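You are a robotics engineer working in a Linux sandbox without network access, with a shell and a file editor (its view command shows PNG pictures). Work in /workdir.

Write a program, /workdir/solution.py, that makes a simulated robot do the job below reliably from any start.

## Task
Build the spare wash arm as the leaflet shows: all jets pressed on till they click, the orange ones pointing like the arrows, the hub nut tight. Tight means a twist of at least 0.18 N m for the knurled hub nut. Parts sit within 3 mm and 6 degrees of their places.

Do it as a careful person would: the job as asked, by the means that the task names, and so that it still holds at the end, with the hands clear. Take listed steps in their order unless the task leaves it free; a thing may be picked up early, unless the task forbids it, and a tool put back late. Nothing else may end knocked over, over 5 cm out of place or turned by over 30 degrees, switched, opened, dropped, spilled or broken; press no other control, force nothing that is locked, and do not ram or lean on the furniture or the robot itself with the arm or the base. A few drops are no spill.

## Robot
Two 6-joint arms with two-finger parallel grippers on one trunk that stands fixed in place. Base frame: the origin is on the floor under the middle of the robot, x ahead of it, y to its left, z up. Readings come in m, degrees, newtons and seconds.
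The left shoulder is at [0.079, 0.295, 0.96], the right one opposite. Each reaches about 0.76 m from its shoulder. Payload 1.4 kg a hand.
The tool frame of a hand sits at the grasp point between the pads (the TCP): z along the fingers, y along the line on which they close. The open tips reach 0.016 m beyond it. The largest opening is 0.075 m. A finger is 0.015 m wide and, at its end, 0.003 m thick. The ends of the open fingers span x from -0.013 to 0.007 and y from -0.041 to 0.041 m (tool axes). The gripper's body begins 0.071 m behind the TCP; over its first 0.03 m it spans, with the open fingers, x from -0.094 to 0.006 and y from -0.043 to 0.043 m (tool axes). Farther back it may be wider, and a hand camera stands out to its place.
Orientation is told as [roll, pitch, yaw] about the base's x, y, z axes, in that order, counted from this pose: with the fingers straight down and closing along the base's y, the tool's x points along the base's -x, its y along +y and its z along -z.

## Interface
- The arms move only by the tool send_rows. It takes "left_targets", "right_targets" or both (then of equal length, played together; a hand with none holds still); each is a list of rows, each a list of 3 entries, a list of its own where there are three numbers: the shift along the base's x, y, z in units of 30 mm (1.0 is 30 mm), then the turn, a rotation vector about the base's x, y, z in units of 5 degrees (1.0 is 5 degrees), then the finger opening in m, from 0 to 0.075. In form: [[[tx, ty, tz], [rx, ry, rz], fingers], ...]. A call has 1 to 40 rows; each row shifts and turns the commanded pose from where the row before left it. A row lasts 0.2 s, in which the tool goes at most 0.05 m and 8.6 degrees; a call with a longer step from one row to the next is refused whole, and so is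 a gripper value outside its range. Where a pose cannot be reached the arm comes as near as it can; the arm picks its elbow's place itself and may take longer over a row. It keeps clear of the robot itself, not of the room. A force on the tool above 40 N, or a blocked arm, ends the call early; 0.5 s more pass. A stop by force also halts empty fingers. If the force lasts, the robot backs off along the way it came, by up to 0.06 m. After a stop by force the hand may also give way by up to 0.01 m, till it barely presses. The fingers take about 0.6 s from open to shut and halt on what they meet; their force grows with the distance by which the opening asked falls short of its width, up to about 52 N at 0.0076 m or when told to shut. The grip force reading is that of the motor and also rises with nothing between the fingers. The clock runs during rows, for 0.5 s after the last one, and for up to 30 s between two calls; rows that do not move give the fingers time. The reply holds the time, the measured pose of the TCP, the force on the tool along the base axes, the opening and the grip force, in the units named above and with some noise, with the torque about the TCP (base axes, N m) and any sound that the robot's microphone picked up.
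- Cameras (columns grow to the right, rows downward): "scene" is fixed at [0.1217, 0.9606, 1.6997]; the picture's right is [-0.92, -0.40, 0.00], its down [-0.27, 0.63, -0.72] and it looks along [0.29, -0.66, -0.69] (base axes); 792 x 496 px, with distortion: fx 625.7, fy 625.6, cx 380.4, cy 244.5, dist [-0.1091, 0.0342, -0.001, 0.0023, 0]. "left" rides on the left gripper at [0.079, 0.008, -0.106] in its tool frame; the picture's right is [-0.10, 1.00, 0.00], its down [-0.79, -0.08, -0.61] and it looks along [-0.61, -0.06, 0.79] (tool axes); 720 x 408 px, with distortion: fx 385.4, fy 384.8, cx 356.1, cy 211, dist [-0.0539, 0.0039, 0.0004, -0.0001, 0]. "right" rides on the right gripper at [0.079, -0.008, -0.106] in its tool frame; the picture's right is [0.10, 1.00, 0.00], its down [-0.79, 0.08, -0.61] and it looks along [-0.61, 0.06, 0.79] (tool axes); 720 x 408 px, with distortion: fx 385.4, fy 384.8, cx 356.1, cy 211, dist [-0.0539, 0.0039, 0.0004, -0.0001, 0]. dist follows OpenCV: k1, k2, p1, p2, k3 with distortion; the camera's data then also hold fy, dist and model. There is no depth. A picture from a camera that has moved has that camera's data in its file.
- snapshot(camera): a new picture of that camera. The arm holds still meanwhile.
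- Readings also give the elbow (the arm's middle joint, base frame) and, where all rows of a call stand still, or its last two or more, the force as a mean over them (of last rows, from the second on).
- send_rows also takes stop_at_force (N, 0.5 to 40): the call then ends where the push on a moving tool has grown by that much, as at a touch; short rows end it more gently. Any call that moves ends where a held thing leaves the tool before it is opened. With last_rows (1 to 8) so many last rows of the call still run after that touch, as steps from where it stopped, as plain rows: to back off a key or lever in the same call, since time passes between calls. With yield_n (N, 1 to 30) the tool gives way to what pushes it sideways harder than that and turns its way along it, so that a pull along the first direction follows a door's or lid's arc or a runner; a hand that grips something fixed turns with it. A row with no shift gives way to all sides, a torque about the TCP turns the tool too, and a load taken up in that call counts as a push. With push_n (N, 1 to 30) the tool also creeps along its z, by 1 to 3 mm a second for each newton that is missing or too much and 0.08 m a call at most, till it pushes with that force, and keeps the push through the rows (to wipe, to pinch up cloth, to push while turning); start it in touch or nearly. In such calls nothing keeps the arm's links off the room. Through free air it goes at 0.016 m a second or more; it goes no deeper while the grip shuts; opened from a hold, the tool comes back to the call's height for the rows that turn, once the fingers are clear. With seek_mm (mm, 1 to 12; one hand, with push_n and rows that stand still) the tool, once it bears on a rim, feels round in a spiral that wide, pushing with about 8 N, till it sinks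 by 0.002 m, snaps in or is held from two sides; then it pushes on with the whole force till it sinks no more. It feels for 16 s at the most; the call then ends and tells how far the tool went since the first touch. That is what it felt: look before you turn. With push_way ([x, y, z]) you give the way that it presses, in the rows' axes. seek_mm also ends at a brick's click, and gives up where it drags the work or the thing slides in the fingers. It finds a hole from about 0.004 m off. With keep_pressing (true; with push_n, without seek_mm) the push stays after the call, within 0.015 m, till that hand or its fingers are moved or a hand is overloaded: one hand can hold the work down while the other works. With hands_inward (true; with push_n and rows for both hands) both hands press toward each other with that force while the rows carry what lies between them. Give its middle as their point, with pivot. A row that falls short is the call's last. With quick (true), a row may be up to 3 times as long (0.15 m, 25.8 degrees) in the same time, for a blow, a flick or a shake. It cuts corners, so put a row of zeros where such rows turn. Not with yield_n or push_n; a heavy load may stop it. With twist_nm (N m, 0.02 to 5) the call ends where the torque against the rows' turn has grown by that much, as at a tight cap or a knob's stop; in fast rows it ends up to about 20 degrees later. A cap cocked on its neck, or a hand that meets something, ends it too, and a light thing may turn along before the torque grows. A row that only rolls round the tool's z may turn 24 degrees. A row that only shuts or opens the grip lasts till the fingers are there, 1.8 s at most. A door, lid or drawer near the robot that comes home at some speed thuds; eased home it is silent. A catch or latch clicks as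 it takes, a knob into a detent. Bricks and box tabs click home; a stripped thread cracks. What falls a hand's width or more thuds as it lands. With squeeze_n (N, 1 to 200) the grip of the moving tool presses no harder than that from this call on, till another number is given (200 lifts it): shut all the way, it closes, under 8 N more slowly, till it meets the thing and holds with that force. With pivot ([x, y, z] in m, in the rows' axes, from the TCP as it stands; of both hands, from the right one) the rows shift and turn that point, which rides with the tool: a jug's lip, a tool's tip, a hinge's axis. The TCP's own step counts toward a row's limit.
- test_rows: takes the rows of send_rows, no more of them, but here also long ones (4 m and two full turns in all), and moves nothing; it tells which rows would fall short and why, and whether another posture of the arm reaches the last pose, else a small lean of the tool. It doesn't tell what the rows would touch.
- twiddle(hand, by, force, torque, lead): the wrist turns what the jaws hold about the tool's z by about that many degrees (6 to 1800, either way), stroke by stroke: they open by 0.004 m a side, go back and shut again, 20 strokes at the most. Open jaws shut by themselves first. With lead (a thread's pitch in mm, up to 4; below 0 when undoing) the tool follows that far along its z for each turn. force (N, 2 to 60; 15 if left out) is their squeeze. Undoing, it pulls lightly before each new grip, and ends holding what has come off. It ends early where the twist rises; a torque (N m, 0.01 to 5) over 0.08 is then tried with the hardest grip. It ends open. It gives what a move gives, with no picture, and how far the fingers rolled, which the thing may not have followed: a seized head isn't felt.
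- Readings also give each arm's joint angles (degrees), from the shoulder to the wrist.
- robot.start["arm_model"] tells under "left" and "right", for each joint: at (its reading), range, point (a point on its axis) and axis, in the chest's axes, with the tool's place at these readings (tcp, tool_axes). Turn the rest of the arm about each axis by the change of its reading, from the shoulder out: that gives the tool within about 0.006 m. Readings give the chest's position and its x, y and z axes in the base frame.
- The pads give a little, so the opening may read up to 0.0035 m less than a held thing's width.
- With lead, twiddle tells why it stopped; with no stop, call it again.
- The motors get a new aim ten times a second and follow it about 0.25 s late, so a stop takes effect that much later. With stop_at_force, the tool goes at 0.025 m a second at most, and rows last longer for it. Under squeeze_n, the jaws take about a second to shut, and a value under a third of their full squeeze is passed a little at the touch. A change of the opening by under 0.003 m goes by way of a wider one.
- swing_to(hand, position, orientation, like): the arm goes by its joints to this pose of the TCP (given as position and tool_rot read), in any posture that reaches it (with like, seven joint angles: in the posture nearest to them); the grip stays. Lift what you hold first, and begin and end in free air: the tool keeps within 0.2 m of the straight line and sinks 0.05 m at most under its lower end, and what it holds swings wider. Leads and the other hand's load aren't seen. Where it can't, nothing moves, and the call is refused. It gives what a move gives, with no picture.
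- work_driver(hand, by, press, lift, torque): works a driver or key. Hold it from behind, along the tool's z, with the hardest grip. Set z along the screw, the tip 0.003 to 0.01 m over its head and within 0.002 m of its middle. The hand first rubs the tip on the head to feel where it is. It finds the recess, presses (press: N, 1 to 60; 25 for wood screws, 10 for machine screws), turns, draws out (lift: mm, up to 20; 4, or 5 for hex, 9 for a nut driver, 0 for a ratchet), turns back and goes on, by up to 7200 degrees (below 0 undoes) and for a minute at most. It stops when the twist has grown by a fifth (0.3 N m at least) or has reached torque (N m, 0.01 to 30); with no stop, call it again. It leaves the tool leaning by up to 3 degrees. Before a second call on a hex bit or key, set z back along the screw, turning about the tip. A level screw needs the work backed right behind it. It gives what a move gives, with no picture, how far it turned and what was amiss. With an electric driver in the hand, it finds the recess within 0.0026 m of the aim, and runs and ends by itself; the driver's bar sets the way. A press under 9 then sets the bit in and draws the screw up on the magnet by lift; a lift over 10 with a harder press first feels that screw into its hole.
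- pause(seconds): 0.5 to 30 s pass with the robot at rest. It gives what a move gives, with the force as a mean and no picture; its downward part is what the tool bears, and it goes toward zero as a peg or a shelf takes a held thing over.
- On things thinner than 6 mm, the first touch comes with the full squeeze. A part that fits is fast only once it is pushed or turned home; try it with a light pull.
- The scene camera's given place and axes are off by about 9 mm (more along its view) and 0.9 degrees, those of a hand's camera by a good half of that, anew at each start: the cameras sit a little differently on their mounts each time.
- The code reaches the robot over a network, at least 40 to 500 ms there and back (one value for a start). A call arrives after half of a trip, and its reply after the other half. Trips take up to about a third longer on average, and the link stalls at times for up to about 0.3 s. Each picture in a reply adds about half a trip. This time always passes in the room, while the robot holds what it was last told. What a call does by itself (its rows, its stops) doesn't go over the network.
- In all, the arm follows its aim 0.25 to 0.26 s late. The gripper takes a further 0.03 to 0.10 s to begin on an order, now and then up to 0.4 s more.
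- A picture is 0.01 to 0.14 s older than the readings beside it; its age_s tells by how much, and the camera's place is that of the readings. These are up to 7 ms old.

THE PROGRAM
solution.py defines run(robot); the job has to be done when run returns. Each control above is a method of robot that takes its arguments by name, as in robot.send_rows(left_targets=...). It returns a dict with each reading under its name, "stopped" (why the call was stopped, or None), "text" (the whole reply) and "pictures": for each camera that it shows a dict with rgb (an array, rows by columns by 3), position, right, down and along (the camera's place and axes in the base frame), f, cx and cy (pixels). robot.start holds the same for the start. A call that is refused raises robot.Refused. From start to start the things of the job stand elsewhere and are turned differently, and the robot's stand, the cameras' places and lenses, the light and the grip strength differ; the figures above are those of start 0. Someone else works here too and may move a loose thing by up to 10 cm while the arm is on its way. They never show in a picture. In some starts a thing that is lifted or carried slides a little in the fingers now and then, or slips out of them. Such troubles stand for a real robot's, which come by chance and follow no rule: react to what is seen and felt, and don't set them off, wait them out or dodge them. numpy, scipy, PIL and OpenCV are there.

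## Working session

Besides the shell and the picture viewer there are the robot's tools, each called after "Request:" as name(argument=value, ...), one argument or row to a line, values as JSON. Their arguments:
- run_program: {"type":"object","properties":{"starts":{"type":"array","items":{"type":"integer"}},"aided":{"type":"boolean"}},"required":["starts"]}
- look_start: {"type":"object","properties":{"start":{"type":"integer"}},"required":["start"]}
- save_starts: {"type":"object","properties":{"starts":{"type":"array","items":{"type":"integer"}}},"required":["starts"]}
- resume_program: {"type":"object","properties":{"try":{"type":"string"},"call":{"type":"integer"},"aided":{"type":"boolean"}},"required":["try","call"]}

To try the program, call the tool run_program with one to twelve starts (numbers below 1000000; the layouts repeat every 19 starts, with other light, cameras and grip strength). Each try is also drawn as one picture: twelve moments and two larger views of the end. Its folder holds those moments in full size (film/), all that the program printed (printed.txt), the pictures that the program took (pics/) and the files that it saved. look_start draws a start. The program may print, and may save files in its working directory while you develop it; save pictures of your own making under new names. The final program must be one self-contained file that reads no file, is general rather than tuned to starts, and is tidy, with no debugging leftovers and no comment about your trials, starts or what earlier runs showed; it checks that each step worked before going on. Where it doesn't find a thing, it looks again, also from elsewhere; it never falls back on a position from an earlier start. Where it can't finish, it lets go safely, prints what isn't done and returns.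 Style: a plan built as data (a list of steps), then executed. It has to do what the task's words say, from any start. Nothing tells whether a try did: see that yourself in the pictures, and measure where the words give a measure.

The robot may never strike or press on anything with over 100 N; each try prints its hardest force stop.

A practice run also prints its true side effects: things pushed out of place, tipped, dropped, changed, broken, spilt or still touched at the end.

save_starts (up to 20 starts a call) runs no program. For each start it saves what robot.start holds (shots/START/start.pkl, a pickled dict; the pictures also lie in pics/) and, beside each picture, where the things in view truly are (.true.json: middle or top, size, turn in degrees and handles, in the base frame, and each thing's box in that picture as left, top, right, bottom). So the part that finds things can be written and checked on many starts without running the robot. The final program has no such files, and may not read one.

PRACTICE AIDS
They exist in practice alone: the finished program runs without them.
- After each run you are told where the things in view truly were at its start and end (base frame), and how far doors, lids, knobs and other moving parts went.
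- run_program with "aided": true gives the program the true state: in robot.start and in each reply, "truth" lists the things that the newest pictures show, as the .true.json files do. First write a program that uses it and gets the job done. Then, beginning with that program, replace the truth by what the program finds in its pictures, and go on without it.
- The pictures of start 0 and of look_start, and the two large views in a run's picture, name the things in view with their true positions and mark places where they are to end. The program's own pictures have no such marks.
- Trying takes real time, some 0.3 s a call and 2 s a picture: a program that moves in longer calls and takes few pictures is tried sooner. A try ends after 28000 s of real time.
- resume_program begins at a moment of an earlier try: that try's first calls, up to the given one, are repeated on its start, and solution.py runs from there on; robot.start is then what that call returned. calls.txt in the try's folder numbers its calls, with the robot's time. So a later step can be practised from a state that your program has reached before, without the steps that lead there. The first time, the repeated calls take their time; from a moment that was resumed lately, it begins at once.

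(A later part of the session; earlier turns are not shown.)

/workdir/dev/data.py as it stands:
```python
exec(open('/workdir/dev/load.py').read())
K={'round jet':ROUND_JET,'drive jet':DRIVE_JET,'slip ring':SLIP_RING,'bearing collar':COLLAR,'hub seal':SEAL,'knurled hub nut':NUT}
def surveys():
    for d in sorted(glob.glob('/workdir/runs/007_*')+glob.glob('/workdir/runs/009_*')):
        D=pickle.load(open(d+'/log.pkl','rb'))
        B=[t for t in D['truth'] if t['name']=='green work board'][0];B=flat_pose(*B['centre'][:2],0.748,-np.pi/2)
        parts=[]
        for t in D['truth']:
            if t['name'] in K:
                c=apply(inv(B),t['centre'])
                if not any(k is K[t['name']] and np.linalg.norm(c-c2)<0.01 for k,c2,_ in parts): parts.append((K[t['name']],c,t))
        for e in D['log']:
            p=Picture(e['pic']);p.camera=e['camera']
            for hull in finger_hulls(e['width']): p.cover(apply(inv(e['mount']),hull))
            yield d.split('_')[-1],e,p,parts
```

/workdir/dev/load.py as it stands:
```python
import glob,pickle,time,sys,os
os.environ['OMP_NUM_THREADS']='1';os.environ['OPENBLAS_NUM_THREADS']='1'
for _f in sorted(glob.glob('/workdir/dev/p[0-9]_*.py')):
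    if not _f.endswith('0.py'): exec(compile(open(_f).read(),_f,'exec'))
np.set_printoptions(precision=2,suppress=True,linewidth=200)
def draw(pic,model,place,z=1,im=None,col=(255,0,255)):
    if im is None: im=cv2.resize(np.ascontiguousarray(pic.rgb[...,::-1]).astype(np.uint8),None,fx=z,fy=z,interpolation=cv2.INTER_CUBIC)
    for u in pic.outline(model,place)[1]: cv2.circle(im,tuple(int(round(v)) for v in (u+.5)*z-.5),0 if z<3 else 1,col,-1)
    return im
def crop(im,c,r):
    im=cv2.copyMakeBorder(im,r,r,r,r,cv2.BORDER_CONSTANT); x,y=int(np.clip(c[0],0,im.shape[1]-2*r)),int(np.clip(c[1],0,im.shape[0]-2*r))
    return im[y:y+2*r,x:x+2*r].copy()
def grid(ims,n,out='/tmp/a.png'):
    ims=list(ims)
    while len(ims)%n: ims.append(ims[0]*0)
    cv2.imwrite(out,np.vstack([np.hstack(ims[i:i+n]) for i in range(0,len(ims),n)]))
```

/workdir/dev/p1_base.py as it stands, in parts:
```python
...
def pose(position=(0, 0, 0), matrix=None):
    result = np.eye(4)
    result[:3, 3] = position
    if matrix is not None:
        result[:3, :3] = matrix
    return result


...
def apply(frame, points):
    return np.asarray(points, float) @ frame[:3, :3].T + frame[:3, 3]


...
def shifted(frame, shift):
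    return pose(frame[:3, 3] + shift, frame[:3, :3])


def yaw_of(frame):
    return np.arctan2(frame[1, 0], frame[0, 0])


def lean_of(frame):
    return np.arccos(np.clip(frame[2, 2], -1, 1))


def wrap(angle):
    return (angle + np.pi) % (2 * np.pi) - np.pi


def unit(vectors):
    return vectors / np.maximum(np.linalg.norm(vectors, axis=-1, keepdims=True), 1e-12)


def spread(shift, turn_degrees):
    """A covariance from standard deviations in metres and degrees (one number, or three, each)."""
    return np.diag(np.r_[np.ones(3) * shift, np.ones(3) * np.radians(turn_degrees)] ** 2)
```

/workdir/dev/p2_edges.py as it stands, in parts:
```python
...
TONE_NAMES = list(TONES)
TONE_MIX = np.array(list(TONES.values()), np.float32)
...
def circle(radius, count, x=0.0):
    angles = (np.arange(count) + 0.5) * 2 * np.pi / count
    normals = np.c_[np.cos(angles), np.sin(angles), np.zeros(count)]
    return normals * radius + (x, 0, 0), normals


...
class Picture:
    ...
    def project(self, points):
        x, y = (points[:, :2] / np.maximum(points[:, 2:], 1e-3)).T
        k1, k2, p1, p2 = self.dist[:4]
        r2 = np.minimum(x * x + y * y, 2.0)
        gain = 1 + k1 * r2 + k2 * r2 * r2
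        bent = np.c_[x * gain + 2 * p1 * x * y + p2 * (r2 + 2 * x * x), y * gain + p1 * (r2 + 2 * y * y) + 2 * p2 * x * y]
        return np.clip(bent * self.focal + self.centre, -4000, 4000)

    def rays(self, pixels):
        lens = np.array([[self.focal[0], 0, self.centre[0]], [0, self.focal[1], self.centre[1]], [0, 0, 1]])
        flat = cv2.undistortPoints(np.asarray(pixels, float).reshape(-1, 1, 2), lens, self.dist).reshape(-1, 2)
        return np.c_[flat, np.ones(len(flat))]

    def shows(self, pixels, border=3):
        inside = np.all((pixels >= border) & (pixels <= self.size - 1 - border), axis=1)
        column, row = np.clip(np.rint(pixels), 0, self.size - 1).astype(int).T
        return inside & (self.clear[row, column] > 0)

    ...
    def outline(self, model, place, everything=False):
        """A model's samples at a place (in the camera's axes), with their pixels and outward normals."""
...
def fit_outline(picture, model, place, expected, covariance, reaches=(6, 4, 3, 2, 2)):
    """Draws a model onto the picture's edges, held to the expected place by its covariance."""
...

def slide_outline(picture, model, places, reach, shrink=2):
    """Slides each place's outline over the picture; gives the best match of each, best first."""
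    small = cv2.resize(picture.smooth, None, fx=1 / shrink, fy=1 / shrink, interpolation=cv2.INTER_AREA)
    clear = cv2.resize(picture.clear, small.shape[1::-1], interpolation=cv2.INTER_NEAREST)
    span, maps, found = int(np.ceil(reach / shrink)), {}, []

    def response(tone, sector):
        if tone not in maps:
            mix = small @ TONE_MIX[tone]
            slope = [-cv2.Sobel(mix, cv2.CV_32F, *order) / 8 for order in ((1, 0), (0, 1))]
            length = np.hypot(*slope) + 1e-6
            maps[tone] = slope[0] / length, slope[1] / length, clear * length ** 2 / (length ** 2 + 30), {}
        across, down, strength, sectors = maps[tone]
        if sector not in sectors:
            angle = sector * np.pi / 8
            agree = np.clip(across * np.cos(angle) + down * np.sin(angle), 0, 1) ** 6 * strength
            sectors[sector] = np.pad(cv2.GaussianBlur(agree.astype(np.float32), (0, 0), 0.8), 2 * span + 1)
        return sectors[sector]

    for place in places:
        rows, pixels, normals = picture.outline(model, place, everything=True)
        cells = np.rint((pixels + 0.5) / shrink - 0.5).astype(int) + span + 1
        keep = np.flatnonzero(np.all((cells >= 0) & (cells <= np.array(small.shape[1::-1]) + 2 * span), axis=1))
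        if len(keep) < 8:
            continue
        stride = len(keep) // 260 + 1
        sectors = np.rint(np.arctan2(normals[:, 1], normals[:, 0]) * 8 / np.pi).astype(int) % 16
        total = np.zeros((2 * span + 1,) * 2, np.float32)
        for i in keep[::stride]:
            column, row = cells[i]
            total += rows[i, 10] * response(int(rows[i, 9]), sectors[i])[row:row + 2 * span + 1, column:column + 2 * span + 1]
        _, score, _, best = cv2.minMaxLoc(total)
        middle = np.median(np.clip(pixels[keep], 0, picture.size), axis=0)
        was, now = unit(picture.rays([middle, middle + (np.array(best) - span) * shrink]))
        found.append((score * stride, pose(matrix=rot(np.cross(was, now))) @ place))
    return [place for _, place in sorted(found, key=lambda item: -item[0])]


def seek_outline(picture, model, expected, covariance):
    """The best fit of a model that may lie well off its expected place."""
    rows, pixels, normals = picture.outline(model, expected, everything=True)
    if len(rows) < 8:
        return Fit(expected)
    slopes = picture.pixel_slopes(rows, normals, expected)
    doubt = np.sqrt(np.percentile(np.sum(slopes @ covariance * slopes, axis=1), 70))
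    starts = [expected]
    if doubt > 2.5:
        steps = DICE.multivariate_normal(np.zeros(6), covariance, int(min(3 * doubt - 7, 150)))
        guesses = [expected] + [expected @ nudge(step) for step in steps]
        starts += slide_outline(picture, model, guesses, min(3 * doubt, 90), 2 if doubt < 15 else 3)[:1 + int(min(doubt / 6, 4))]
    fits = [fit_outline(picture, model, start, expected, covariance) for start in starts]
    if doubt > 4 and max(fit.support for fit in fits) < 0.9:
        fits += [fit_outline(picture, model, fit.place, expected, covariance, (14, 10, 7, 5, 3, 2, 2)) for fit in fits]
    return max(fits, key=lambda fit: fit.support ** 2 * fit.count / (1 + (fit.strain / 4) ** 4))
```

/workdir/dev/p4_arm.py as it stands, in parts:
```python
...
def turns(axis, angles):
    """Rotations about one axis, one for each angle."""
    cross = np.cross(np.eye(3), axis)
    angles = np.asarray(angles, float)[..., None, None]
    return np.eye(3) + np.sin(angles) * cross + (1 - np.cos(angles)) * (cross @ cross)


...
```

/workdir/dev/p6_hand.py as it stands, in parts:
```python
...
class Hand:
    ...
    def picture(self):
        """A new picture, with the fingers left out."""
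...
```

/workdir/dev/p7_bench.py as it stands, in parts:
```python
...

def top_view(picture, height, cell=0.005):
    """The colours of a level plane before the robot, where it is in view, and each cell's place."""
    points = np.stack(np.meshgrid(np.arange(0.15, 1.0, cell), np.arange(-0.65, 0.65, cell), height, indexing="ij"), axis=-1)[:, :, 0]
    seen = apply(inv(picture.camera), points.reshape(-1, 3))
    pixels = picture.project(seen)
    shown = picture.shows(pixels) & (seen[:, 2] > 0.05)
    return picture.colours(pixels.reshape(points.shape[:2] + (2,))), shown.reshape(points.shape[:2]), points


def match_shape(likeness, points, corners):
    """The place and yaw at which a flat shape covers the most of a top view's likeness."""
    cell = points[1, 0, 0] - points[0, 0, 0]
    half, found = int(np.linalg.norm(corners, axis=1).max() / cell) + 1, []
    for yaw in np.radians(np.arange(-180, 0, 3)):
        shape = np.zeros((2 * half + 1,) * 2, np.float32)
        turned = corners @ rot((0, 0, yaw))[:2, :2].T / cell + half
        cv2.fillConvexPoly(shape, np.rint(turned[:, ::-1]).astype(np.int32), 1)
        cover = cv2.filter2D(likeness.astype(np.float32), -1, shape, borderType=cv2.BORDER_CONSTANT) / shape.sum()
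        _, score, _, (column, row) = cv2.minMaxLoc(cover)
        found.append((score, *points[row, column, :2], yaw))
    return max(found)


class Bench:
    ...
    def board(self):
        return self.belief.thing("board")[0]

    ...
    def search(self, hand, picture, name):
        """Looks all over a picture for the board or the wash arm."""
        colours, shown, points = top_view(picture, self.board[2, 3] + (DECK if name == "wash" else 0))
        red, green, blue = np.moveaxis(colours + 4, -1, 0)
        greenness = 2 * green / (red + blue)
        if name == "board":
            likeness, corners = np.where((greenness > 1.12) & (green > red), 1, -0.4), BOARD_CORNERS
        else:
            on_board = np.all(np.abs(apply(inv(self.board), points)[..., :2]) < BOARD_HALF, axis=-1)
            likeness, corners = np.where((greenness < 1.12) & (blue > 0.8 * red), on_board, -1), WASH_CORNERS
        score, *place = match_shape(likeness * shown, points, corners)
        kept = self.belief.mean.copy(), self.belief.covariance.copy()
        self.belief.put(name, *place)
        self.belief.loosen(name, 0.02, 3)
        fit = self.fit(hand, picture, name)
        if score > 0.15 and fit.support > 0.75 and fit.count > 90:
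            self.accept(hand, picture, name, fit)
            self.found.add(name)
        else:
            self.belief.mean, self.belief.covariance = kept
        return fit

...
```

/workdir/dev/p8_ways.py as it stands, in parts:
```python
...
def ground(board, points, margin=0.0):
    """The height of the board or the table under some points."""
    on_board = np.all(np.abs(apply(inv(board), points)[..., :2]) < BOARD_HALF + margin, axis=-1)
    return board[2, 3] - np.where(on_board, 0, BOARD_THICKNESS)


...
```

View /tmp/a.png

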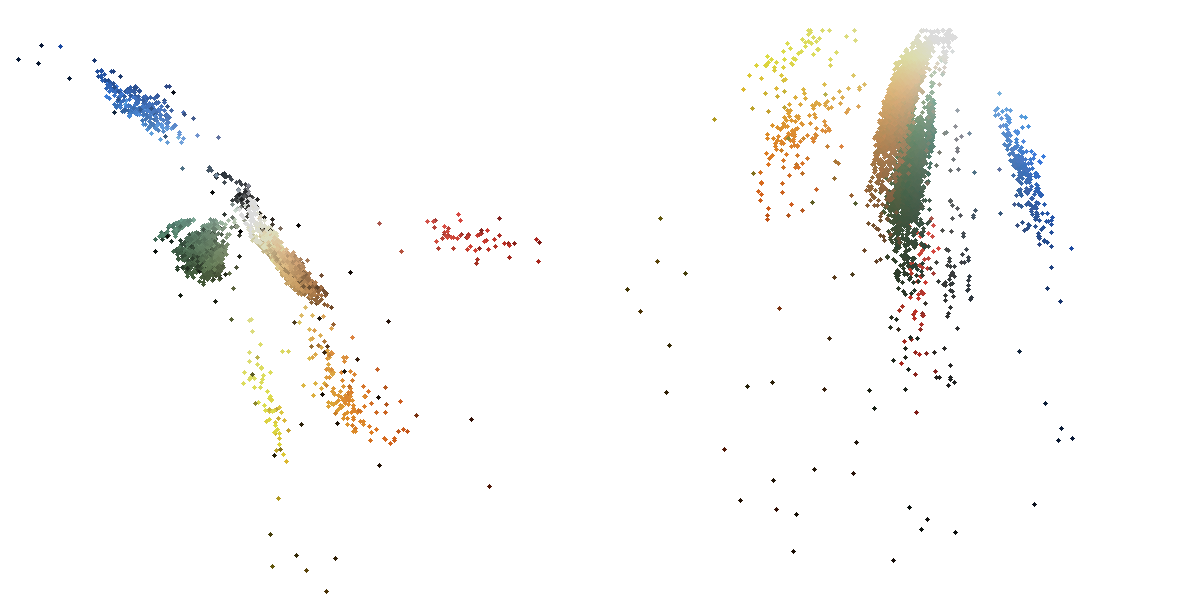

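```bash
cd /workdir/dev; python3 - <<'EOF'
s=open('p2_edges.py').read()
old=s[s.index('def slide_outline'):s.index('def seek_outline')]
new='''def slide_outline(picture, model, places, reach, shrink=2):
    """Slides each place's outline over the picture; gives the best match of each, best first."""
    outlines = [picture.outline(model, place, everything=True) for place in places]
    every = np.vstack([pixels for _, pixels, _ in outlines] + [np.empty((0, 2))])
    low = np.clip(every.min(axis=0, initial=4000) - reach - 4, 0, picture.size).astype(int)
    size = (np.clip(every.max(axis=0, initial=-4000) + reach + 4, 0, picture.size).astype(int) - low) // shrink
    if size.min() < 4:
        return []
    window = np.s_[low[1]:low[1] + shrink * size[1], low[0]:low[0] + shrink * size[0]]
    small = cv2.resize(picture.smooth[window], tuple(size), interpolation=cv2.INTER_AREA)
    clear = picture.clear[window][::shrink, ::shrink]
    span, found = int(np.ceil(reach / shrink)), []

    @lru_cache(maxsize=None)
    def gradient(tone):
        across, down = (-cv2.Sobel(small @ TONE_MIX[tone], cv2.CV_32F, *order) / 8 for order in ((1, 0), (0, 1)))
        length = np.hypot(across, down) + 1e-6
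        return across / length, down / length, clear * length ** 2 / (length ** 2 + 30)

    @lru_cache(maxsize=None)
    def response(tone, sector):
        across, down, strength = gradient(tone)
        agree = np.clip(across * np.cos(sector * np.pi / 8) + down * np.sin(sector * np.pi / 8), 0, 1) ** 6 * strength
        return np.pad(cv2.GaussianBlur(agree.astype(np.float32), (0, 0), 0.8), 2 * span + 1)

    for place, (rows, pixels, normals) in zip(places, outlines):
        cells = np.rint((pixels - low + 0.5) / shrink - 0.5).astype(int) + span + 1
        keep = np.flatnonzero(np.all((cells >= 0) & (cells <= size + 2 * span), axis=1))
        if len(keep) < 8:
            continue
        stride = len(keep) // 260 + 1
        sectors = np.rint(np.arctan2(normals[:, 1], normals[:, 0]) * 8 / np.pi).astype(int) % 16
        total = np.zeros((2 * span + 1,) * 2, np.float32)
        for i in keep[::stride]:
            column, row = cells[i]
            total += rows[i, 10] * response(int(rows[i, 9]), int(sectors[i]))[row:row + 2 * span + 1, column:column + 2 * span + 1]
        _, score, _, best = cv2.minMaxLoc(total)
        middle = np.median(np.clip(pixels[keep], 0, picture.size), axis=0)
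        was, now = unit(picture.rays([middle, middle + (np.array(best) - span) * shrink]))
        found.append((score * stride / rows[:, 10].sum() ** 0.5, pose(matrix=rot(np.cross(was, now))) @ place, place))
    return [item[1:] for item in sorted(found, key=lambda item: -item[0])]


'''
s=s.replace(old,new)
s=s.replace("starts += slide_outline(picture, model, guesses, min(3 * doubt, 90), 2 if doubt < 15 else 3)[:1 + int(min(doubt / 6, 4))]","slid = slide_outline(picture, model, guesses, min(3 * doubt, 90), 2 if doubt < 15 else 3)\n        starts += [place for place, _ in slid[:1 + int(min(doubt / 6, 4))]]")
open('p2_edges.py','w').write(s)
s=open('p7_bench.py').read()
old=s[s.index('def top_view'):s.index('def match_shape')]
new='''def top_view(picture, plane, xs, ys):
    """The colours on a grid in a plane, where they are in view, and each cell's place."""
    points = apply(plane, np.stack(np.meshgrid(xs, ys, 0, indexing="ij"), axis=-1)[:, :, 0])
    seen = apply(inv(picture.camera), points.reshape(-1, 3))
    pixels = picture.project(seen)
    shown = picture.shows(pixels) & (seen[:, 2] > 0.05)
    return picture.colours(pixels.reshape(points.shape[:2] + (2,))), shown.reshape(points.shape[:2]), points


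'''
s=s.replace(old,new)
s=s.replace("""        colours, shown, points = top_view(picture, self.board[2, 3] + (DECK if name == "wash" else 0))
""","""        plane = pose(UP * (self.board[2, 3] + (DECK / 2 if name == "wash" else 0)))
        colours, shown, points = top_view(picture, plane, np.arange(0.15, 1.0, 0.005), np.arange(-0.65, 0.65, 0.005))
""")
open('p7_bench.py','w').write(s)
EOF
cat > p7a_parts.py <<'EOF'


# ---------------------------------------------------------------- finding loose parts

# The ranges of log(red / green), log(blue / green) and log(green) within which a colour may be a part's.
SHADES = {
    "blue": ((-2, -0.15), (0.17, 2), (0, 6)), "orange": ((0.15, 1.4), (-3, -0.5), (3.3, 6)),
    "red": ((0.55, 3), (-0.75, 0.3), (0, 6)), "yellow": ((-0.15, 0.25), (-3, -0.48), (4.3, 6)),
    "white": ((-0.15, 0.12), (-0.16, 0.15), (4.95, 6)), "black": ((-0.3, 0.22), (-0.17, 0.3), (0, 5.15)),
}


def has_shade(colours, tone):
    red, green, blue = np.moveaxis(np.log(np.maximum(colours, 0) + 4), -1, 0)
    return np.all([(low < value) & (value < high) for value, (low, high) in zip((red - green, blue - green, green), SHADES[tone])], axis=0)


def blobs(view, kind, cell):
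    """The places in a top view that stand out like a kind of part, the clearest first."""
    colours, shown, points = view
    radii = np.hypot(*np.mgrid[-20:21, -20:21]) * cell

    def mean_over(inner, outer):
        kernel = ((radii >= inner) & (radii <= outer)).astype(np.float32)
        total, share = (cv2.filter2D(layer.astype(np.float32), -1, kernel / kernel.sum(), borderType=cv2.BORDER_CONSTANT)
                        for layer in (colours * shown[..., None], shown))
        return total / np.maximum(share, 0.01)[..., None], share

    inside, share = mean_over(kind.bore + 0.001 if kind.bore else 0, kind.radius - 0.001)
    around, _ = mean_over(kind.radius + 0.004, kind.radius + 0.012)
    contrast = (inside - around) @ TONE_MIX[TONE_NAMES.index(kind.tone)] * has_shade(inside, kind.tone) * (share > 0.6)
    contrast = contrast.astype(np.float32)
    peaks = (contrast > 8) & (contrast == cv2.dilate(contrast, (radii < kind.radius + 0.008).astype(np.uint8)))
    return points[peaks][np.argsort(-contrast[peaks])]


@lru_cache(maxsize=None)
def stances(kind):
    """The ways that a part may lie: a name, how likely it is, its doubt in degrees, and the turns to try."""
    ways = np.radians(np.arange(0, 360, 30))
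    spins = turns(UP, ways if kind is DRIVE_JET else [0])
    free = 12 if kind is DRIVE_JET else 0.1
    leans = [rot(lean * np.array([np.cos(way), np.sin(way), 0])) for way in ways[::2] for lean in (0.3, 0.6)]
    result = [("flat", 1.0, (0.3, 0.3, free), list(spins)), ("leaning", 0.9, (9, 9, free), [a @ b for a in leans for b in spins])]
    if not kind.bore:
        rolls = turns(UP, np.radians([75, 180, -75] if kind is DRIVE_JET else [0]))
        result += [("lying", 0.94, (12 if kind is DRIVE_JET else 15, 8 if kind is DRIVE_JET else 1, free),
                    [a @ rot((0, np.pi / 2, 0)) @ b for a in turns(UP, ways) for b in rolls]),
                   ("upturned", 0.9, (0.3, 0.3, free), [rot((np.pi, 0, 0)) @ spin for spin in spins])]
    return result


def half_height(kind, matrix):
    return kind.radius * np.sin(lean_of(matrix)) + kind.height / 2 * abs(matrix[2, 2])


def middle_of(kind, place):
    return apply(place, UP * kind.height / 2)


def shows_shade(picture, kind, place):
    """Whether a part's colour is seen where it would be (in the camera's axes)."""
    points = circle((kind.radius + kind.bore) / 2 if kind.bore else 0.0065, 16)[0]
    pixels = picture.project(apply(place, points + UP * kind.height * (inv(place)[2, 3] > 0)))
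    pixels = pixels[picture.shows(pixels)]
    return len(pixels) >= 7 and has_shade(picture.colours(pixels), kind.tone).mean() > 0.45


Sighting = namedtuple("Sighting", "kind stance place score")


def make_out(picture, kind, point, levels, doubt):
    """How a part lies that is seen toward a point, given the heights that may bear it; None if there is none."""
    eye, view, model = picture.camera[:3, 3], inv(picture.camera), partial(part_edges, kind)
    pixels_per_metre = picture.focal[0] / apply(view, point)[2]
    best = Sighting(kind, None, None, 0.0)
    for stance, liking, turn_doubt, matrices in stances(kind):
        if best.score > 0.87 * liking or (stance == "leaning" and best.score > 0.7 and len(levels(point, kind)) == 1):
            continue
        guesses = []
        for level in levels(point, kind)[:1 if stance == "leaning" else 3]:
            for matrix in matrices:
                middle = eye + (point - eye) * (level + half_height(kind, matrix) - eye[2]) / (point[2] - eye[2])
                guesses.append(view @ pose(middle - matrix[:, 2] * kind.height / 2, matrix))
        slid = slide_outline(picture, model, guesses, 0.011 * pixels_per_metre, 1 if pixels_per_metre < 1700 else 2)
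        for start, guess in slid[:3]:
            level = np.kron(np.eye(2), (picture.camera @ guess)[:3, :3].T)
            covariance = level @ spread((0.008, 0.008, 0.003 if stance == "leaning" else 0.0003), 0) @ level.T
            fit = fit_outline(picture, model, start, guess, covariance + spread(0, turn_doubt) + doubt(guess), (4, 3, 2, 2))
            if fit.count > 24 and shows_shade(picture, kind, fit.place):
                score = liking * fit.support / (1 + (fit.strain / 5) ** 4)
                best = max(best, Sighting(kind, stance, picture.camera @ fit.place, score), key=lambda sighting: sighting.score)
    return best if best.score > 0.45 else None
EOF
sed -i "s#p\[0-9\]_\*.py#p[0-9]*_*.py#" load.py
cat > t18.py <<'EOF'
exec(open('/workdir/dev/data.py').read())
R=[];tt=0;n=0
for name,e,p,parts in surveys():
    if len(sys.argv)>1 and name not in sys.argv[1:]: continue
    B=e['board'];t0=time.time()
    view=top_view(p,shifted(B,UP*0.008),np.arange(-0.48,0.48,0.002),np.arange(-0.23,0.19,0.002))
    def levels(point,kind): return np.unique(ground(B,point+np.vstack([circle(kind.radius+0.006,12)[0],[0,0,0]])))
    doubt=lambda g:spread(0.0007,0.1)
    S=[];nb=0
    for k in K.values():
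        for pt in blobs(view,k,0.002)[:8]:
            nb+=1;s=make_out(p,k,pt,levels,doubt)
            if s: S.append(s)
    tt+=time.time()-t0;n+=1
    V=inv(p.camera)@B;used=set()
    for s in S:
        c=apply(inv(B),middle_of(s.kind,s.place)+(s.place[:3,0]*0.0055 if s.kind is DRIVE_JET else 0))
        d,i=min((np.linalg.norm(c-c2),i) for i,(k,c2,t) in enumerate(parts) if k is s.kind);t=parts[i][2]
        px=p.project(apply(inv(p.camera),[middle_of(s.kind,s.place)]))[0]
        if d<0.015:
            used.add(i);want='flat' if t['tilt']<5 else 'leaning' if t['tilt']<60 else 'lying'
            dy=np.degrees(wrap(yaw_of(inv(B)@s.place)-np.radians(t['yaw']))) if s.kind is DRIVE_JET else 0
            R.append(('ok' if want==s.stance and abs(dy)<15 else 'stance',s.kind.name,s.score,d,dy))
            if R[-1][0]!='ok': print(name,n%10,'stance',s.kind.name,want,s.stance,round(s.score,2),round(d*1e3),round(dy),px.round())
        else: R.append(('false',s.kind.name,s.score,d,0));print(name,n%10,'FALSE',s.kind.name,s.stance,round(s.score,2),c,px.round())
    for i,(k,c,t) in enumerate(parts):
        u=p.project(apply(V,c+circle(k.radius,8)[0]))
        if i not in used and p.shows(u).all(): R.append(('miss',k.name,0,0,0));print(name,n%10,'MISS',k.name,t['tilt'],u.mean(0).round())
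for k in K.values():
    r=[x for x in R if x[1]==k.name];ok=np.array([x[2:] for x in r if x[0]=='ok'])
    print(k.name,{w:sum(x[0]==w for x in r) for w in('ok','stance','false','miss')},'score',np.percentile(ok[:,0],[0,5,50]),'d',np.percentile(ok[:,1],[50,95,100])*1e3,'yaw',ok[:,2].std())
print(tt/n)
EOF
python3 t18.py
```

```text
start30 1 FALSE slip ring leaning 0.64 [0.19 0.04 0.01] [ 53. 320.]
start30 1 FALSE slip ring leaning 0.45 [0.02 0.01 0.01] [130. 301.]
start30 2 FALSE slip ring leaning 0.59 [0.19 0.04 0.01] [140. 299.]
start30 2 FALSE bearing collar leaning 0.49 [ 0.09 -0.23  0.01] [27. 72.]
start30 3 FALSE slip ring leaning 0.51 [0.19 0.04 0.01] [110. 190.]
start30 6 stance round jet flat lying 0.83 2 0 [699. 201.]
start30 6 FALSE slip ring leaning 0.5 [-0.29 -0.16  0.  ] [714. 205.]
start30 6 FALSE bearing collar leaning 0.51 [ 0.05 -0.01  0.02] [437. 263.]
start30 7 FALSE bearing collar leaning 0.47 [-0.02  0.05  0.01] [457. 274.]
start30 8 FALSE slip ring leaning 0.52 [-0.28  0.1   0.  ] [639. 221.]
start30 8 FALSE slip ring leaning 0.54 [-0.25  0.18  0.01] [575. 249.]
start30 9 FALSE slip ring leaning 0.53 [-0.15  0.18  0.01] [700. 230.]
start30 9 FALSE slip ring leaning 0.5 [0.08 0.19 0.01] [530. 223.]
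start30 0 FALSE bearing collar leaning 0.54 [-0.02  0.04  0.01] [713. 219.]
start35 1 FALSE drive jet leaning 0.55 [ 0.28 -0.03  0.  ] [ 38. 288.]
start35 1 FALSE drive jet leaning 0.64 [ 0.29 -0.05  0.  ] [ 25. 277.]
start35 1 FALSE slip ring leaning 0.51 [-0.18  0.04  0.01] [357. 272.]
start35 1 stance slip ring flat leaning 0.68 6 0 [482. 159.]
start35 1 FALSE bearing collar leaning 0.47 [-0.1  -0.01  0.02] [287. 264.]
start35 2 stance drive jet flat lying 0.72 3 -23 [  1. 171.]
start35 2 stance drive jet flat lying 0.75 3 -22 [  1. 171.]
start35 2 FALSE drive jet leaning 0.68 [ 0.29 -0.05  0.  ] [ 25. 263.]
start35 2 FALSE drive jet leaning 0.54 [ 0.29 -0.03  0.  ] [ 42. 276.]
start35 3 FALSE slip ring leaning 0.51 [0.19 0.04 0.01] [102. 188.]
start35 4 stance round jet flat leaning 0.81 4 0 [ 5. 43.]
start35 4 FALSE slip ring flat 0.58 [0.08 0.08 0.  ] [ 12. 196.]
start35 5 FALSE bearing collar leaning 0.47 [ 0.04 -0.01  0.02] [ 20. 257.]
start35 6 FALSE drive jet lying 0.47 [ 0.27 -0.05  0.02] [296. 217.]
start35 6 FALSE drive jet leaning 0.51 [ 0.29 -0.02  0.  ] [288. 229.]
start35 6 FALSE slip ring leaning 0.56 [0.18 0.04 0.01] [355. 275.]
start35 6 stance slip ring flat leaning 0.85 8 0 [717. 259.]
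start35 6 FALSE slip ring leaning 0.54 [0.05 0.05 0.02] [437. 295.]
start35 7 FALSE drive jet leaning 0.55 [ 0.28 -0.03  0.  ] [190. 152.]
start35 7 FALSE drive jet leaning 0.47 [ 0.3  -0.03  0.  ] [162. 147.]
start35 7 FALSE slip ring leaning 0.51 [0.18 0.04 0.01] [281. 234.]
start35 7 FALSE slip ring flat 0.65 [-0.19  0.04  0.  ] [574. 284.]
start35 7 FALSE bearing collar leaning 0.62 [-0.01  0.05  0.01] [447. 269.]
start35 8 stance drive jet flat flat 0.93 9 102 [673. 172.]
start35 8 FALSE drive jet leaning 0.73 [ 0.28 -0.03  0.  ] [92. -3.]
start35 8 FALSE slip ring flat 0.56 [-0.19  0.04  0.  ] [613. 178.]
start35 9 FALSE slip ring leaning 0.69 [-0.08  0.08  0.01] [716. 192.]
start100 1 FALSE drive jet leaning 0.49 [ 0.11 -0.17  0.  ] [196. 109.]
start100 1 FALSE drive jet leaning 0.47 [ 0.13 -0.17  0.01] [172. 119.]
start100 1 FALSE slip ring leaning 0.51 [-0.18  0.04  0.01] [505. 183.]
start100 2 FALSE slip ring leaning 0.56 [0.19 0.04 0.01] [138. 301.]
start100 3 FALSE slip ring leaning 0.49 [0.18 0.04 0.01] [100. 191.]
start100 4 FALSE slip ring leaning 0.69 [0.07 0.08 0.01] [  6. 194.]
start100 4 FALSE slip ring leaning 0.49 [-0.25  0.19  0.01] [331. 229.]
start100 4 FALSE slip ring leaning 0.46 [-0.38  0.18  0.01] [435. 221.]
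start100 5 FALSE slip ring leaning 0.46 [-0.17  0.04  0.02] [188. 242.]
start100 5 FALSE bearing collar leaning 0.53 [0.02 0.04 0.01] [ 12. 229.]
start100 6 FALSE slip ring leaning 0.53 [0.18 0.04 0.01] [301. 222.]
start100 6 stance slip ring flat leaning 0.68 5 0 [575. 240.]
start100 6 FALSE slip ring leaning 0.61 [-0.18  0.04  0.01] [547. 278.]
start100 6 FALSE slip ring leaning 0.46 [-0.06 -0.05  0.01] [508. 213.]
start100 6 FALSE bearing collar leaning 0.53 [ 0.04 -0.01  0.02] [425. 224.]
start100 7 FALSE slip ring leaning 0.5 [0.18 0.04 0.01] [275. 243.]
start100 7 FALSE slip ring flat 0.49 [-0.19  0.04  0.  ] [573. 300.]
start100 7 FALSE slip ring leaning 0.45 [-0.28 -0.06  0.  ] [685. 259.]
start100 8 stance drive jet flat flat 0.86 9 -113 [266.  14.]
start100 8 FALSE slip ring flat 0.48 [-0.19  0.04  0.  ] [611. 185.]
start100 9 FALSE slip ring leaning 0.67 [-0.08  0.07  0.01] [711. 193.]
start100 0 FALSE bearing collar leaning 0.55 [-0.05 -0.01  0.02] [695. 250.]
start102 1 stance round jet flat lying 0.67 3 0 [  2. 259.]
start102 1 stance drive jet flat lying 0.92 8 -125 [269. 205.]
start102 1 FALSE slip ring leaning 0.5 [-0.18  0.04  0.01] [378. 228.]
start102 1 FALSE slip ring leaning 0.61 [0.17 0.03 0.01] [149. 285.]
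start102 3 FALSE slip ring leaning 0.52 [0.18 0.04 0.01] [108. 186.]
start102 3 FALSE slip ring leaning 0.54 [-0.27  0.18  0.  ] [552. 179.]
start102 4 FALSE slip ring leaning 0.47 [0.06 0.06 0.01] [ 54. 215.]
start102 5 FALSE slip ring leaning 0.49 [-0.17  0.03  0.01] [178. 245.]
start102 6 FALSE slip ring leaning 0.49 [0.18 0.04 0.01] [158. 169.]
start102 6 FALSE slip ring leaning 0.54 [-0.18  0.04  0.01] [442. 255.]
start102 6 FALSE slip ring leaning 0.69 [-0.32 -0.02  0.  ] [555. 251.]
start102 7 stance round jet flat leaning 0.86 3 0 [468. 167.]
start102 7 FALSE drive jet leaning 0.46 [ 0.1  -0.03  0.01] [394. 200.]
start102 7 FALSE slip ring leaning 0.5 [0.18 0.04 0.01] [301. 250.]
start102 7 FALSE slip ring leaning 0.53 [-0.18  0.04  0.01] [621. 270.]
start102 7 FALSE slip ring leaning 0.48 [-0.28  0.11  0.  ] [660. 307.]
start102 7 stance hub seal leaning flat 0.91 1 0 [306.  23.]
start102 8 FALSE slip ring leaning 0.49 [-0.18  0.04  0.01] [620. 192.]
start102 0 FALSE bearing collar leaning 0.52 [-0.02  0.04  0.01] [709. 233.]
start103 1 stance slip ring flat leaning 0.71 7 0 [712.  57.]
start103 1 FALSE slip ring leaning 0.56 [0.17 0.04 0.02] [285. 249.]
start103 1 FALSE bearing collar leaning 0.5 [ 0.14 -0.    0.02] [295. 226.]
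start103 2 FALSE slip ring leaning 0.52 [0.18 0.04 0.01] [102. 283.]
start103 2 FALSE slip ring leaning 0.45 [-0.04  0.05  0.02] [288. 277.]
start103 3 stance drive jet flat flat 0.99 6 -69 [  8. 115.]
start103 3 FALSE slip ring leaning 0.49 [0.18 0.04 0.01] [104. 199.]
start103 5 stance round jet lying leaning 0.83 1 0 [107.  14.]
start103 5 FALSE drive jet lying 0.51 [-0.04 -0.11  0.01] [ -0. 116.]
start103 5 FALSE slip ring leaning 0.47 [0.05 0.08 0.01] [  2. 265.]
start103 5 FALSE bearing collar leaning 0.48 [0.02 0.04 0.01] [ 16. 242.]
start103 6 stance round jet lying leaning 0.68 4 0 [691. 170.]
start103 6 stance round jet flat lying 0.73 2 0 [442. 190.]
start103 6 FALSE drive jet lying 0.5 [-0.02 -0.13  0.02] [563. 178.]
start103 6 FALSE drive jet flat 0.54 [ 0.29 -0.06  0.01] [271. 129.]
start103 6 FALSE drive jet lying 0.65 [ 0.32 -0.06  0.01] [237. 116.]
start103 6 FALSE slip ring leaning 0.53 [0.18 0.04 0.01] [340. 226.]
start103 6 stance slip ring flat leaning 0.64 6 0 [674. 290.]
start103 6 FALSE slip ring flat 0.63 [-0.19  0.05  0.  ] [571. 298.]
start103 6 FALSE bearing collar leaning 0.46 [ 0.09 -0.01  0.02] [419. 225.]
start103 7 stance round jet lying leaning 0.66 3 0 [649. 174.]
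start103 7 FALSE drive jet lying 0.48 [-0.02 -0.13  0.01] [509. 177.]
start103 7 FALSE drive jet lying 0.45 [ 0.33 -0.06  0.01] [116.  84.]
start103 7 stance slip ring flat leaning 0.63 6 0 [626. 303.]
start103 7 FALSE slip ring leaning 0.47 [0.17 0.04 0.01] [260. 226.]
start103 7 FALSE bearing collar leaning 0.49 [0.17 0.01 0.02] [273. 210.]
start103 8 FALSE slip ring flat 0.49 [-0.19  0.04  0.  ] [605. 187.]
start103 8 FALSE slip ring leaning 0.57 [-0.35  0.19  0.  ] [612. 260.]
start103 9 stance drive jet flat flat 0.75 6 -67 [542.  16.]
start103 9 FALSE slip ring leaning 0.63 [-0.08  0.07  0.01] [710. 198.]
start103 0 FALSE drive jet lying 0.6 [-0.01 -0.11  0.01] [722. 168.]
start105 1 FALSE drive jet lying 0.52 [ 0.28 -0.14  0.01] [ 29. 138.]
start105 1 FALSE slip ring flat 0.47 [-0.18  0.04  0.  ] [494. 134.]
start105 3 FALSE slip ring flat 0.51 [0.19 0.04 0.  ] [ 93. 200.]
start105 4 FALSE slip ring leaning 0.56 [0.06 0.06 0.01] [  1. 190.]
start105 5 FALSE slip ring flat 0.57 [-0.17  0.04  0.  ] [176. 243.]
start105 6 stance drive jet flat leaning 0.58 4 -5 [620.  44.]
start105 6 FALSE slip ring leaning 0.51 [0.18 0.04 0.01] [312. 179.]
start105 6 FALSE slip ring flat 0.61 [-0.19  0.04  0.  ] [580. 243.]
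start105 7 stance round jet flat leaning 0.78 1 0 [594. 308.]
start105 7 stance drive jet flat lying 0.52 8 -7 [588. 133.]
start105 7 FALSE drive jet flat 0.57 [ 0.28 -0.14 -0.  ] [194.   8.]
start105 7 stance hub nut leaning flat 0.68 6 0 [179.  -3.]
start105 8 FALSE slip ring flat 0.53 [-0.19  0.04  0.  ] [578. 226.]
start105 9 FALSE slip ring leaning 0.56 [-0.07  0.06  0.01] [709. 189.]
start105 0 FALSE drive jet leaning 0.47 [ 0.28 -0.15  0.  ] [434.  70.]
start107 1 FALSE round jet flat 0.94 [ 0.28  0.   -0.  ] [108. 252.]
start107 1 stance drive jet flat lying 0.77 3 -34 [ 97. 265.]
start107 1 FALSE slip ring leaning 0.63 [0.18 0.04 0.01] [177. 259.]
start107 1 FALSE slip ring leaning 0.45 [0.02 0.06 0.02] [290. 243.]
start107 1 FALSE slip ring leaning 0.45 [ 0.11 -0.22  0.01] [66. 55.]
start107 1 MISS round jet 0 [108. 252.]
start107 2 FALSE round jet flat 0.93 [ 0.28  0.   -0.  ] [ 55. 300.]
start107 2 FALSE slip ring leaning 0.57 [0.18 0.04 0.01] [134. 314.]
start107 2 FALSE bearing collar leaning 0.49 [ 0.11 -0.23  0.01] [28. 72.]
start107 2 MISS round jet 0 [ 56. 300.]
start107 3 FALSE round jet flat 0.94 [ 0.28  0.   -0.  ] [  5. 186.]
start107 3 stance drive jet flat lying 0.77 8 -34 [ -4. 205.]
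start107 3 FALSE slip ring leaning 0.47 [0.18 0.04 0.01] [ 97. 197.]
start107 4 FALSE slip ring leaning 0.66 [0.06 0.07 0.01] [  9. 190.]
start107 6 FALSE slip ring leaning 0.55 [0.18 0.04 0.01] [258. 136.]
start107 6 FALSE slip ring leaning 0.57 [-0.19  0.04  0.01] [524. 221.]
start107 6 FALSE slip ring leaning 0.5 [-0.08  0.05  0.02] [452. 208.]
start107 7 stance round jet flat lying 0.78 3 0 [714. 221.]
start107 7 FALSE drive jet flat 0.99 [-0.29 -0.06 -0.  ] [699. 249.]
start107 7 FALSE bearing collar leaning 0.53 [-0.02  0.04  0.02] [458. 284.]
start107 7 MISS drive jet 0 [702. 250.]
start107 8 FALSE slip ring flat 0.51 [-0.19  0.04  0.  ] [629. 199.]
start107 9 FALSE drive jet lying 0.48 [ 0.03 -0.03  0.01] [703.  71.]
start109 1 stance round jet flat lying 0.87 2 0 [188. 255.]
start109 1 stance drive jet flat flat 0.83 11 -145 [494.   9.]
start109 1 FALSE drive jet lying 0.48 [ 0.32 -0.02  0.01] [111. 230.]
start109 1 FALSE slip ring leaning 0.46 [-0.18  0.04  0.01] [492. 173.]
start109 2 FALSE round jet flat 0.9 [ 0.27  0.02 -0.  ] [ 76. 283.]
start109 2 FALSE drive jet lying 0.47 [ 0.33 -0.02  0.01] [ 21. 273.]
start109 2 FALSE drive jet lying 0.46 [ 0.33 -0.01 -0.  ] [ 17. 276.]
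start109 2 FALSE drive jet flat 0.46 [ 0.28 -0.03  0.01] [ 31. 263.]
start109 2 FALSE slip ring leaning 0.53 [0.18 0.04 0.01] [141. 290.]
start109 2 FALSE bearing collar leaning 0.49 [0.02 0.04 0.02] [261. 274.]
start109 2 MISS round jet 0 [ 76. 283.]
start109 3 FALSE round jet flat 0.91 [ 0.27  0.02 -0.  ] [ 24. 196.]
start109 3 FALSE slip ring leaning 0.47 [0.18 0.04 0.01] [102. 201.]
start109 3 MISS round jet 0 [ 24. 196.]
start109 4 FALSE slip ring leaning 0.67 [0.07 0.07 0.01] [  3. 191.]
start109 4 FALSE bearing collar leaning 0.49 [0.02 0.03 0.01] [ 16. 159.]
start109 5 stance round jet lying leaning 0.46 1 0 [309.  49.]
start109 5 FALSE drive jet lying 0.63 [-0.33 -0.07  0.01] [347. 156.]
start109 5 FALSE slip ring flat 0.46 [-0.17  0.04  0.  ] [188. 231.]
start109 5 FALSE slip ring flat 0.68 [0.07 0.09 0.  ] [  1. 253.]
start109 6 FALSE drive jet leaning 0.48 [ 0.35 -0.02  0.  ] [149. 112.]
start109 6 FALSE slip ring leaning 0.53 [0.18 0.04 0.01] [295. 200.]
start109 6 FALSE slip ring flat 0.73 [-0.19  0.04  0.  ] [543. 257.]
start109 6 FALSE bearing collar leaning 0.54 [-0.02  0.04  0.02] [440. 242.]
start109 7 FALSE drive jet leaning 0.52 [ 0.33 -0.04  0.  ] [128. 137.]
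start109 7 FALSE slip ring leaning 0.51 [0.18 0.04 0.01] [278. 237.]
start109 7 FALSE bearing collar leaning 0.49 [ 0.04 -0.01  0.02] [422. 238.]
start109 8 FALSE slip ring flat 0.55 [-0.19  0.04  0.  ] [606. 188.]
start109 9 stance drive jet flat leaning 0.76 4 0 [498.   2.]
start95 4 FALSE drive jet lying 0.61 [-0.37  0.01  0.01] [449.  80.]
start95 5 FALSE slip ring leaning 0.46 [-0.17  0.04  0.02] [186. 238.]
start95 5 FALSE bearing collar leaning 0.47 [0.02 0.04 0.01] [  9. 226.]
start95 6 FALSE slip ring leaning 0.52 [0.18 0.04 0.01] [300. 178.]
start95 6 FALSE slip ring leaning 0.55 [-0.18  0.04  0.01] [558. 245.]
start95 6 FALSE bearing collar leaning 0.48 [-0.01  0.05  0.01] [447. 223.]
start95 7 stance round jet flat lying 0.85 2 0 [560. 288.]
start95 7 FALSE drive jet lying 0.53 [-0.34  0.02  0.  ] [616. 343.]
start95 7 FALSE slip ring leaning 0.5 [0.17 0.04 0.01] [256. 236.]
start95 8 FALSE slip ring flat 0.5 [-0.19  0.04  0.  ] [612. 194.]
start96 1 stance round jet lying leaning 0.57 3 0 [498. 113.]
start96 1 FALSE round jet flat 0.84 [ 0.29  0.04 -0.  ] [100. 273.]
start96 1 stance drive jet flat flat 0.91 3 -34 [ 59. 269.]
start96 1 FALSE slip ring leaning 0.59 [0.18 0.04 0.01] [153. 260.]
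start96 1 FALSE hub seal flat 0.86 [ 0.29 -0.08 -0.  ] [ 33. 219.]
start96 1 MISS hub seal 0 [ 34. 219.]
start96 1 MISS round jet 0 [100. 273.]
start96 2 stance round jet lying leaning 0.57 4 0 [575. 147.]
start96 2 FALSE hub seal flat 0.9 [ 0.29 -0.08 -0.  ] [ 77. 290.]
start96 2 MISS hub seal 0 [ 78. 290.]
start96 3 stance round jet lying leaning 0.55 2 0 [600.  23.]
start96 3 FALSE round jet flat 0.87 [ 0.29  0.04 -0.  ] [ 37. 219.]
start96 3 FALSE slip ring leaning 0.49 [0.18 0.04 0.01] [105. 205.]
start96 3 MISS round jet 0 [ 37. 219.]
start96 4 stance round jet lying leaning 0.47 2 0 [348.  87.]
start96 5 stance round jet lying leaning 0.55 2 0 [328. 232.]
start96 6 stance round jet lying leaning 0.66 2 0 [574. 244.]
start96 6 stance slip ring flat leaning 0.68 6 0 [560.  93.]
start96 6 FALSE slip ring leaning 0.45 [-0.09  0.05  0.01] [425. 235.]
start96 7 stance round jet lying leaning 0.54 1 0 [673. 303.]
start96 7 stance slip ring flat leaning 0.66 8 0 [648. 144.]
start96 8 FALSE slip ring flat 0.49 [-0.19  0.04  0.  ] [618. 199.]
start97 1 stance round jet flat lying 0.7 2 0 [  2. 210.]
start97 1 FALSE drive jet flat 0.48 [-0.05 -0.05  0.01] [314. 181.]
start97 1 FALSE drive jet leaning 0.49 [-0.07 -0.07  0.01] [325. 168.]
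start97 1 FALSE slip ring leaning 0.47 [-0.37  0.19  0.  ] [602. 235.]
start97 2 FALSE slip ring leaning 0.5 [-0.17  0.04  0.01] [435. 236.]
start97 3 FALSE slip ring leaning 0.48 [0.18 0.04 0.01] [101. 201.]
start97 3 FALSE slip ring leaning 0.45 [-0.37  0.19  0.01] [647. 167.]
start97 4 FALSE slip ring leaning 0.57 [0.06 0.07 0.01] [ 12. 188.]
start97 5 FALSE slip ring leaning 0.48 [-0.13  0.03  0.01] [170. 272.]
start97 6 stance round jet flat lying 0.81 13 0 [651. 198.]
start97 6 stance slip ring flat leaning 0.63 4 0 [549. 167.]
start97 6 FALSE slip ring leaning 0.55 [0.17 0.04 0.01] [264. 199.]
start97 7 FALSE slip ring leaning 0.51 [0.18 0.04 0.01] [280. 245.]
start97 8 stance drive jet flat leaning 0.75 2 -2 [352.  -9.]
start97 8 FALSE slip ring leaning 0.47 [-0.18  0.04  0.01] [617. 187.]
start97 8 FALSE slip ring leaning 0.47 [-0.25  0.18  0.01] [574. 262.]
start97 0 stance round jet flat leaning 0.7 1 0 [370.  59.]
start97 0 FALSE bearing collar leaning 0.45 [-0.04 -0.01  0.02] [701. 245.]
start98 1 FALSE slip ring flat 0.46 [-0.17  0.04  0.  ] [439. 167.]
start98 2 stance drive jet flat lying 0.81 9 39 [ 97. 333.]
start98 2 FALSE drive jet lying 0.66 [ 0.25 -0.12  0.01] [ -0. 229.]
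start98 2 FALSE bearing collar leaning 0.48 [ 0.11 -0.23  0.01] [29. 77.]
start98 3 FALSE slip ring leaning 0.49 [0.18 0.04 0.01] [100. 204.]
start98 4 FALSE slip ring leaning 0.59 [0.06 0.06 0.01] [  4. 187.]
start98 6 FALSE slip ring leaning 0.5 [-0.04  0.05  0.02] [440. 234.]
start98 6 FALSE hub seal flat 0.76 [-0.27  0.01 -0.  ] [610. 250.]
start98 6 MISS hub seal 0 [609. 249.]
start98 7 FALSE slip ring leaning 0.5 [0.18 0.04 0.01] [273. 248.]
start98 7 FALSE bearing collar leaning 0.53 [-0.    0.03  0.02] [447. 285.]
start98 7 FALSE hub seal flat 0.89 [-0.28  0.01 -0.  ] [656. 297.]
start98 7 MISS hub seal 0 [655. 296.]
start98 8 FALSE slip ring leaning 0.5 [-0.18  0.04  0.01] [617. 196.]
start98 8 FALSE hub seal flat 0.88 [-0.28  0.01 -0.  ] [701. 186.]
round jet {'ok': 233, 'stance': 23, 'false': 7, 'miss': 6} score [0.69 0.78 0.89] d [ 0.78 10.08 14.81] yaw 0.0
drive jet {'ok': 115, 'stance': 16, 'false': 36, 'miss': 1} score [0.75 0.78 0.9 ] d [ 0.71  8.78 14.69] yaw 2.2551013728490323
slip ring {'ok': 64, 'stance': 9, 'false': 110, 'miss': 0} score [0.58 0.61 0.83] d [0.75 5.99 9.95] yaw 0.0
bearing collar {'ok': 63, 'stance': 0, 'false': 26, 'miss': 0} score [0.5  0.57 0.77] d [ 1.18 10.74 12.44] yaw 0.0
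hub seal {'ok': 56, 'stance': 1, 'false': 5, 'miss': 4} score [0.61 0.66 0.8 ] d [ 1.12 10.22 10.86] yaw 0.0
hub nut {'ok': 62, 'stance': 1, 'false': 0, 'miss': 0} score [0.73 0.77 0.91] d [0.74 2.32 4.51] yaw 0.0
4.158975625038147
```

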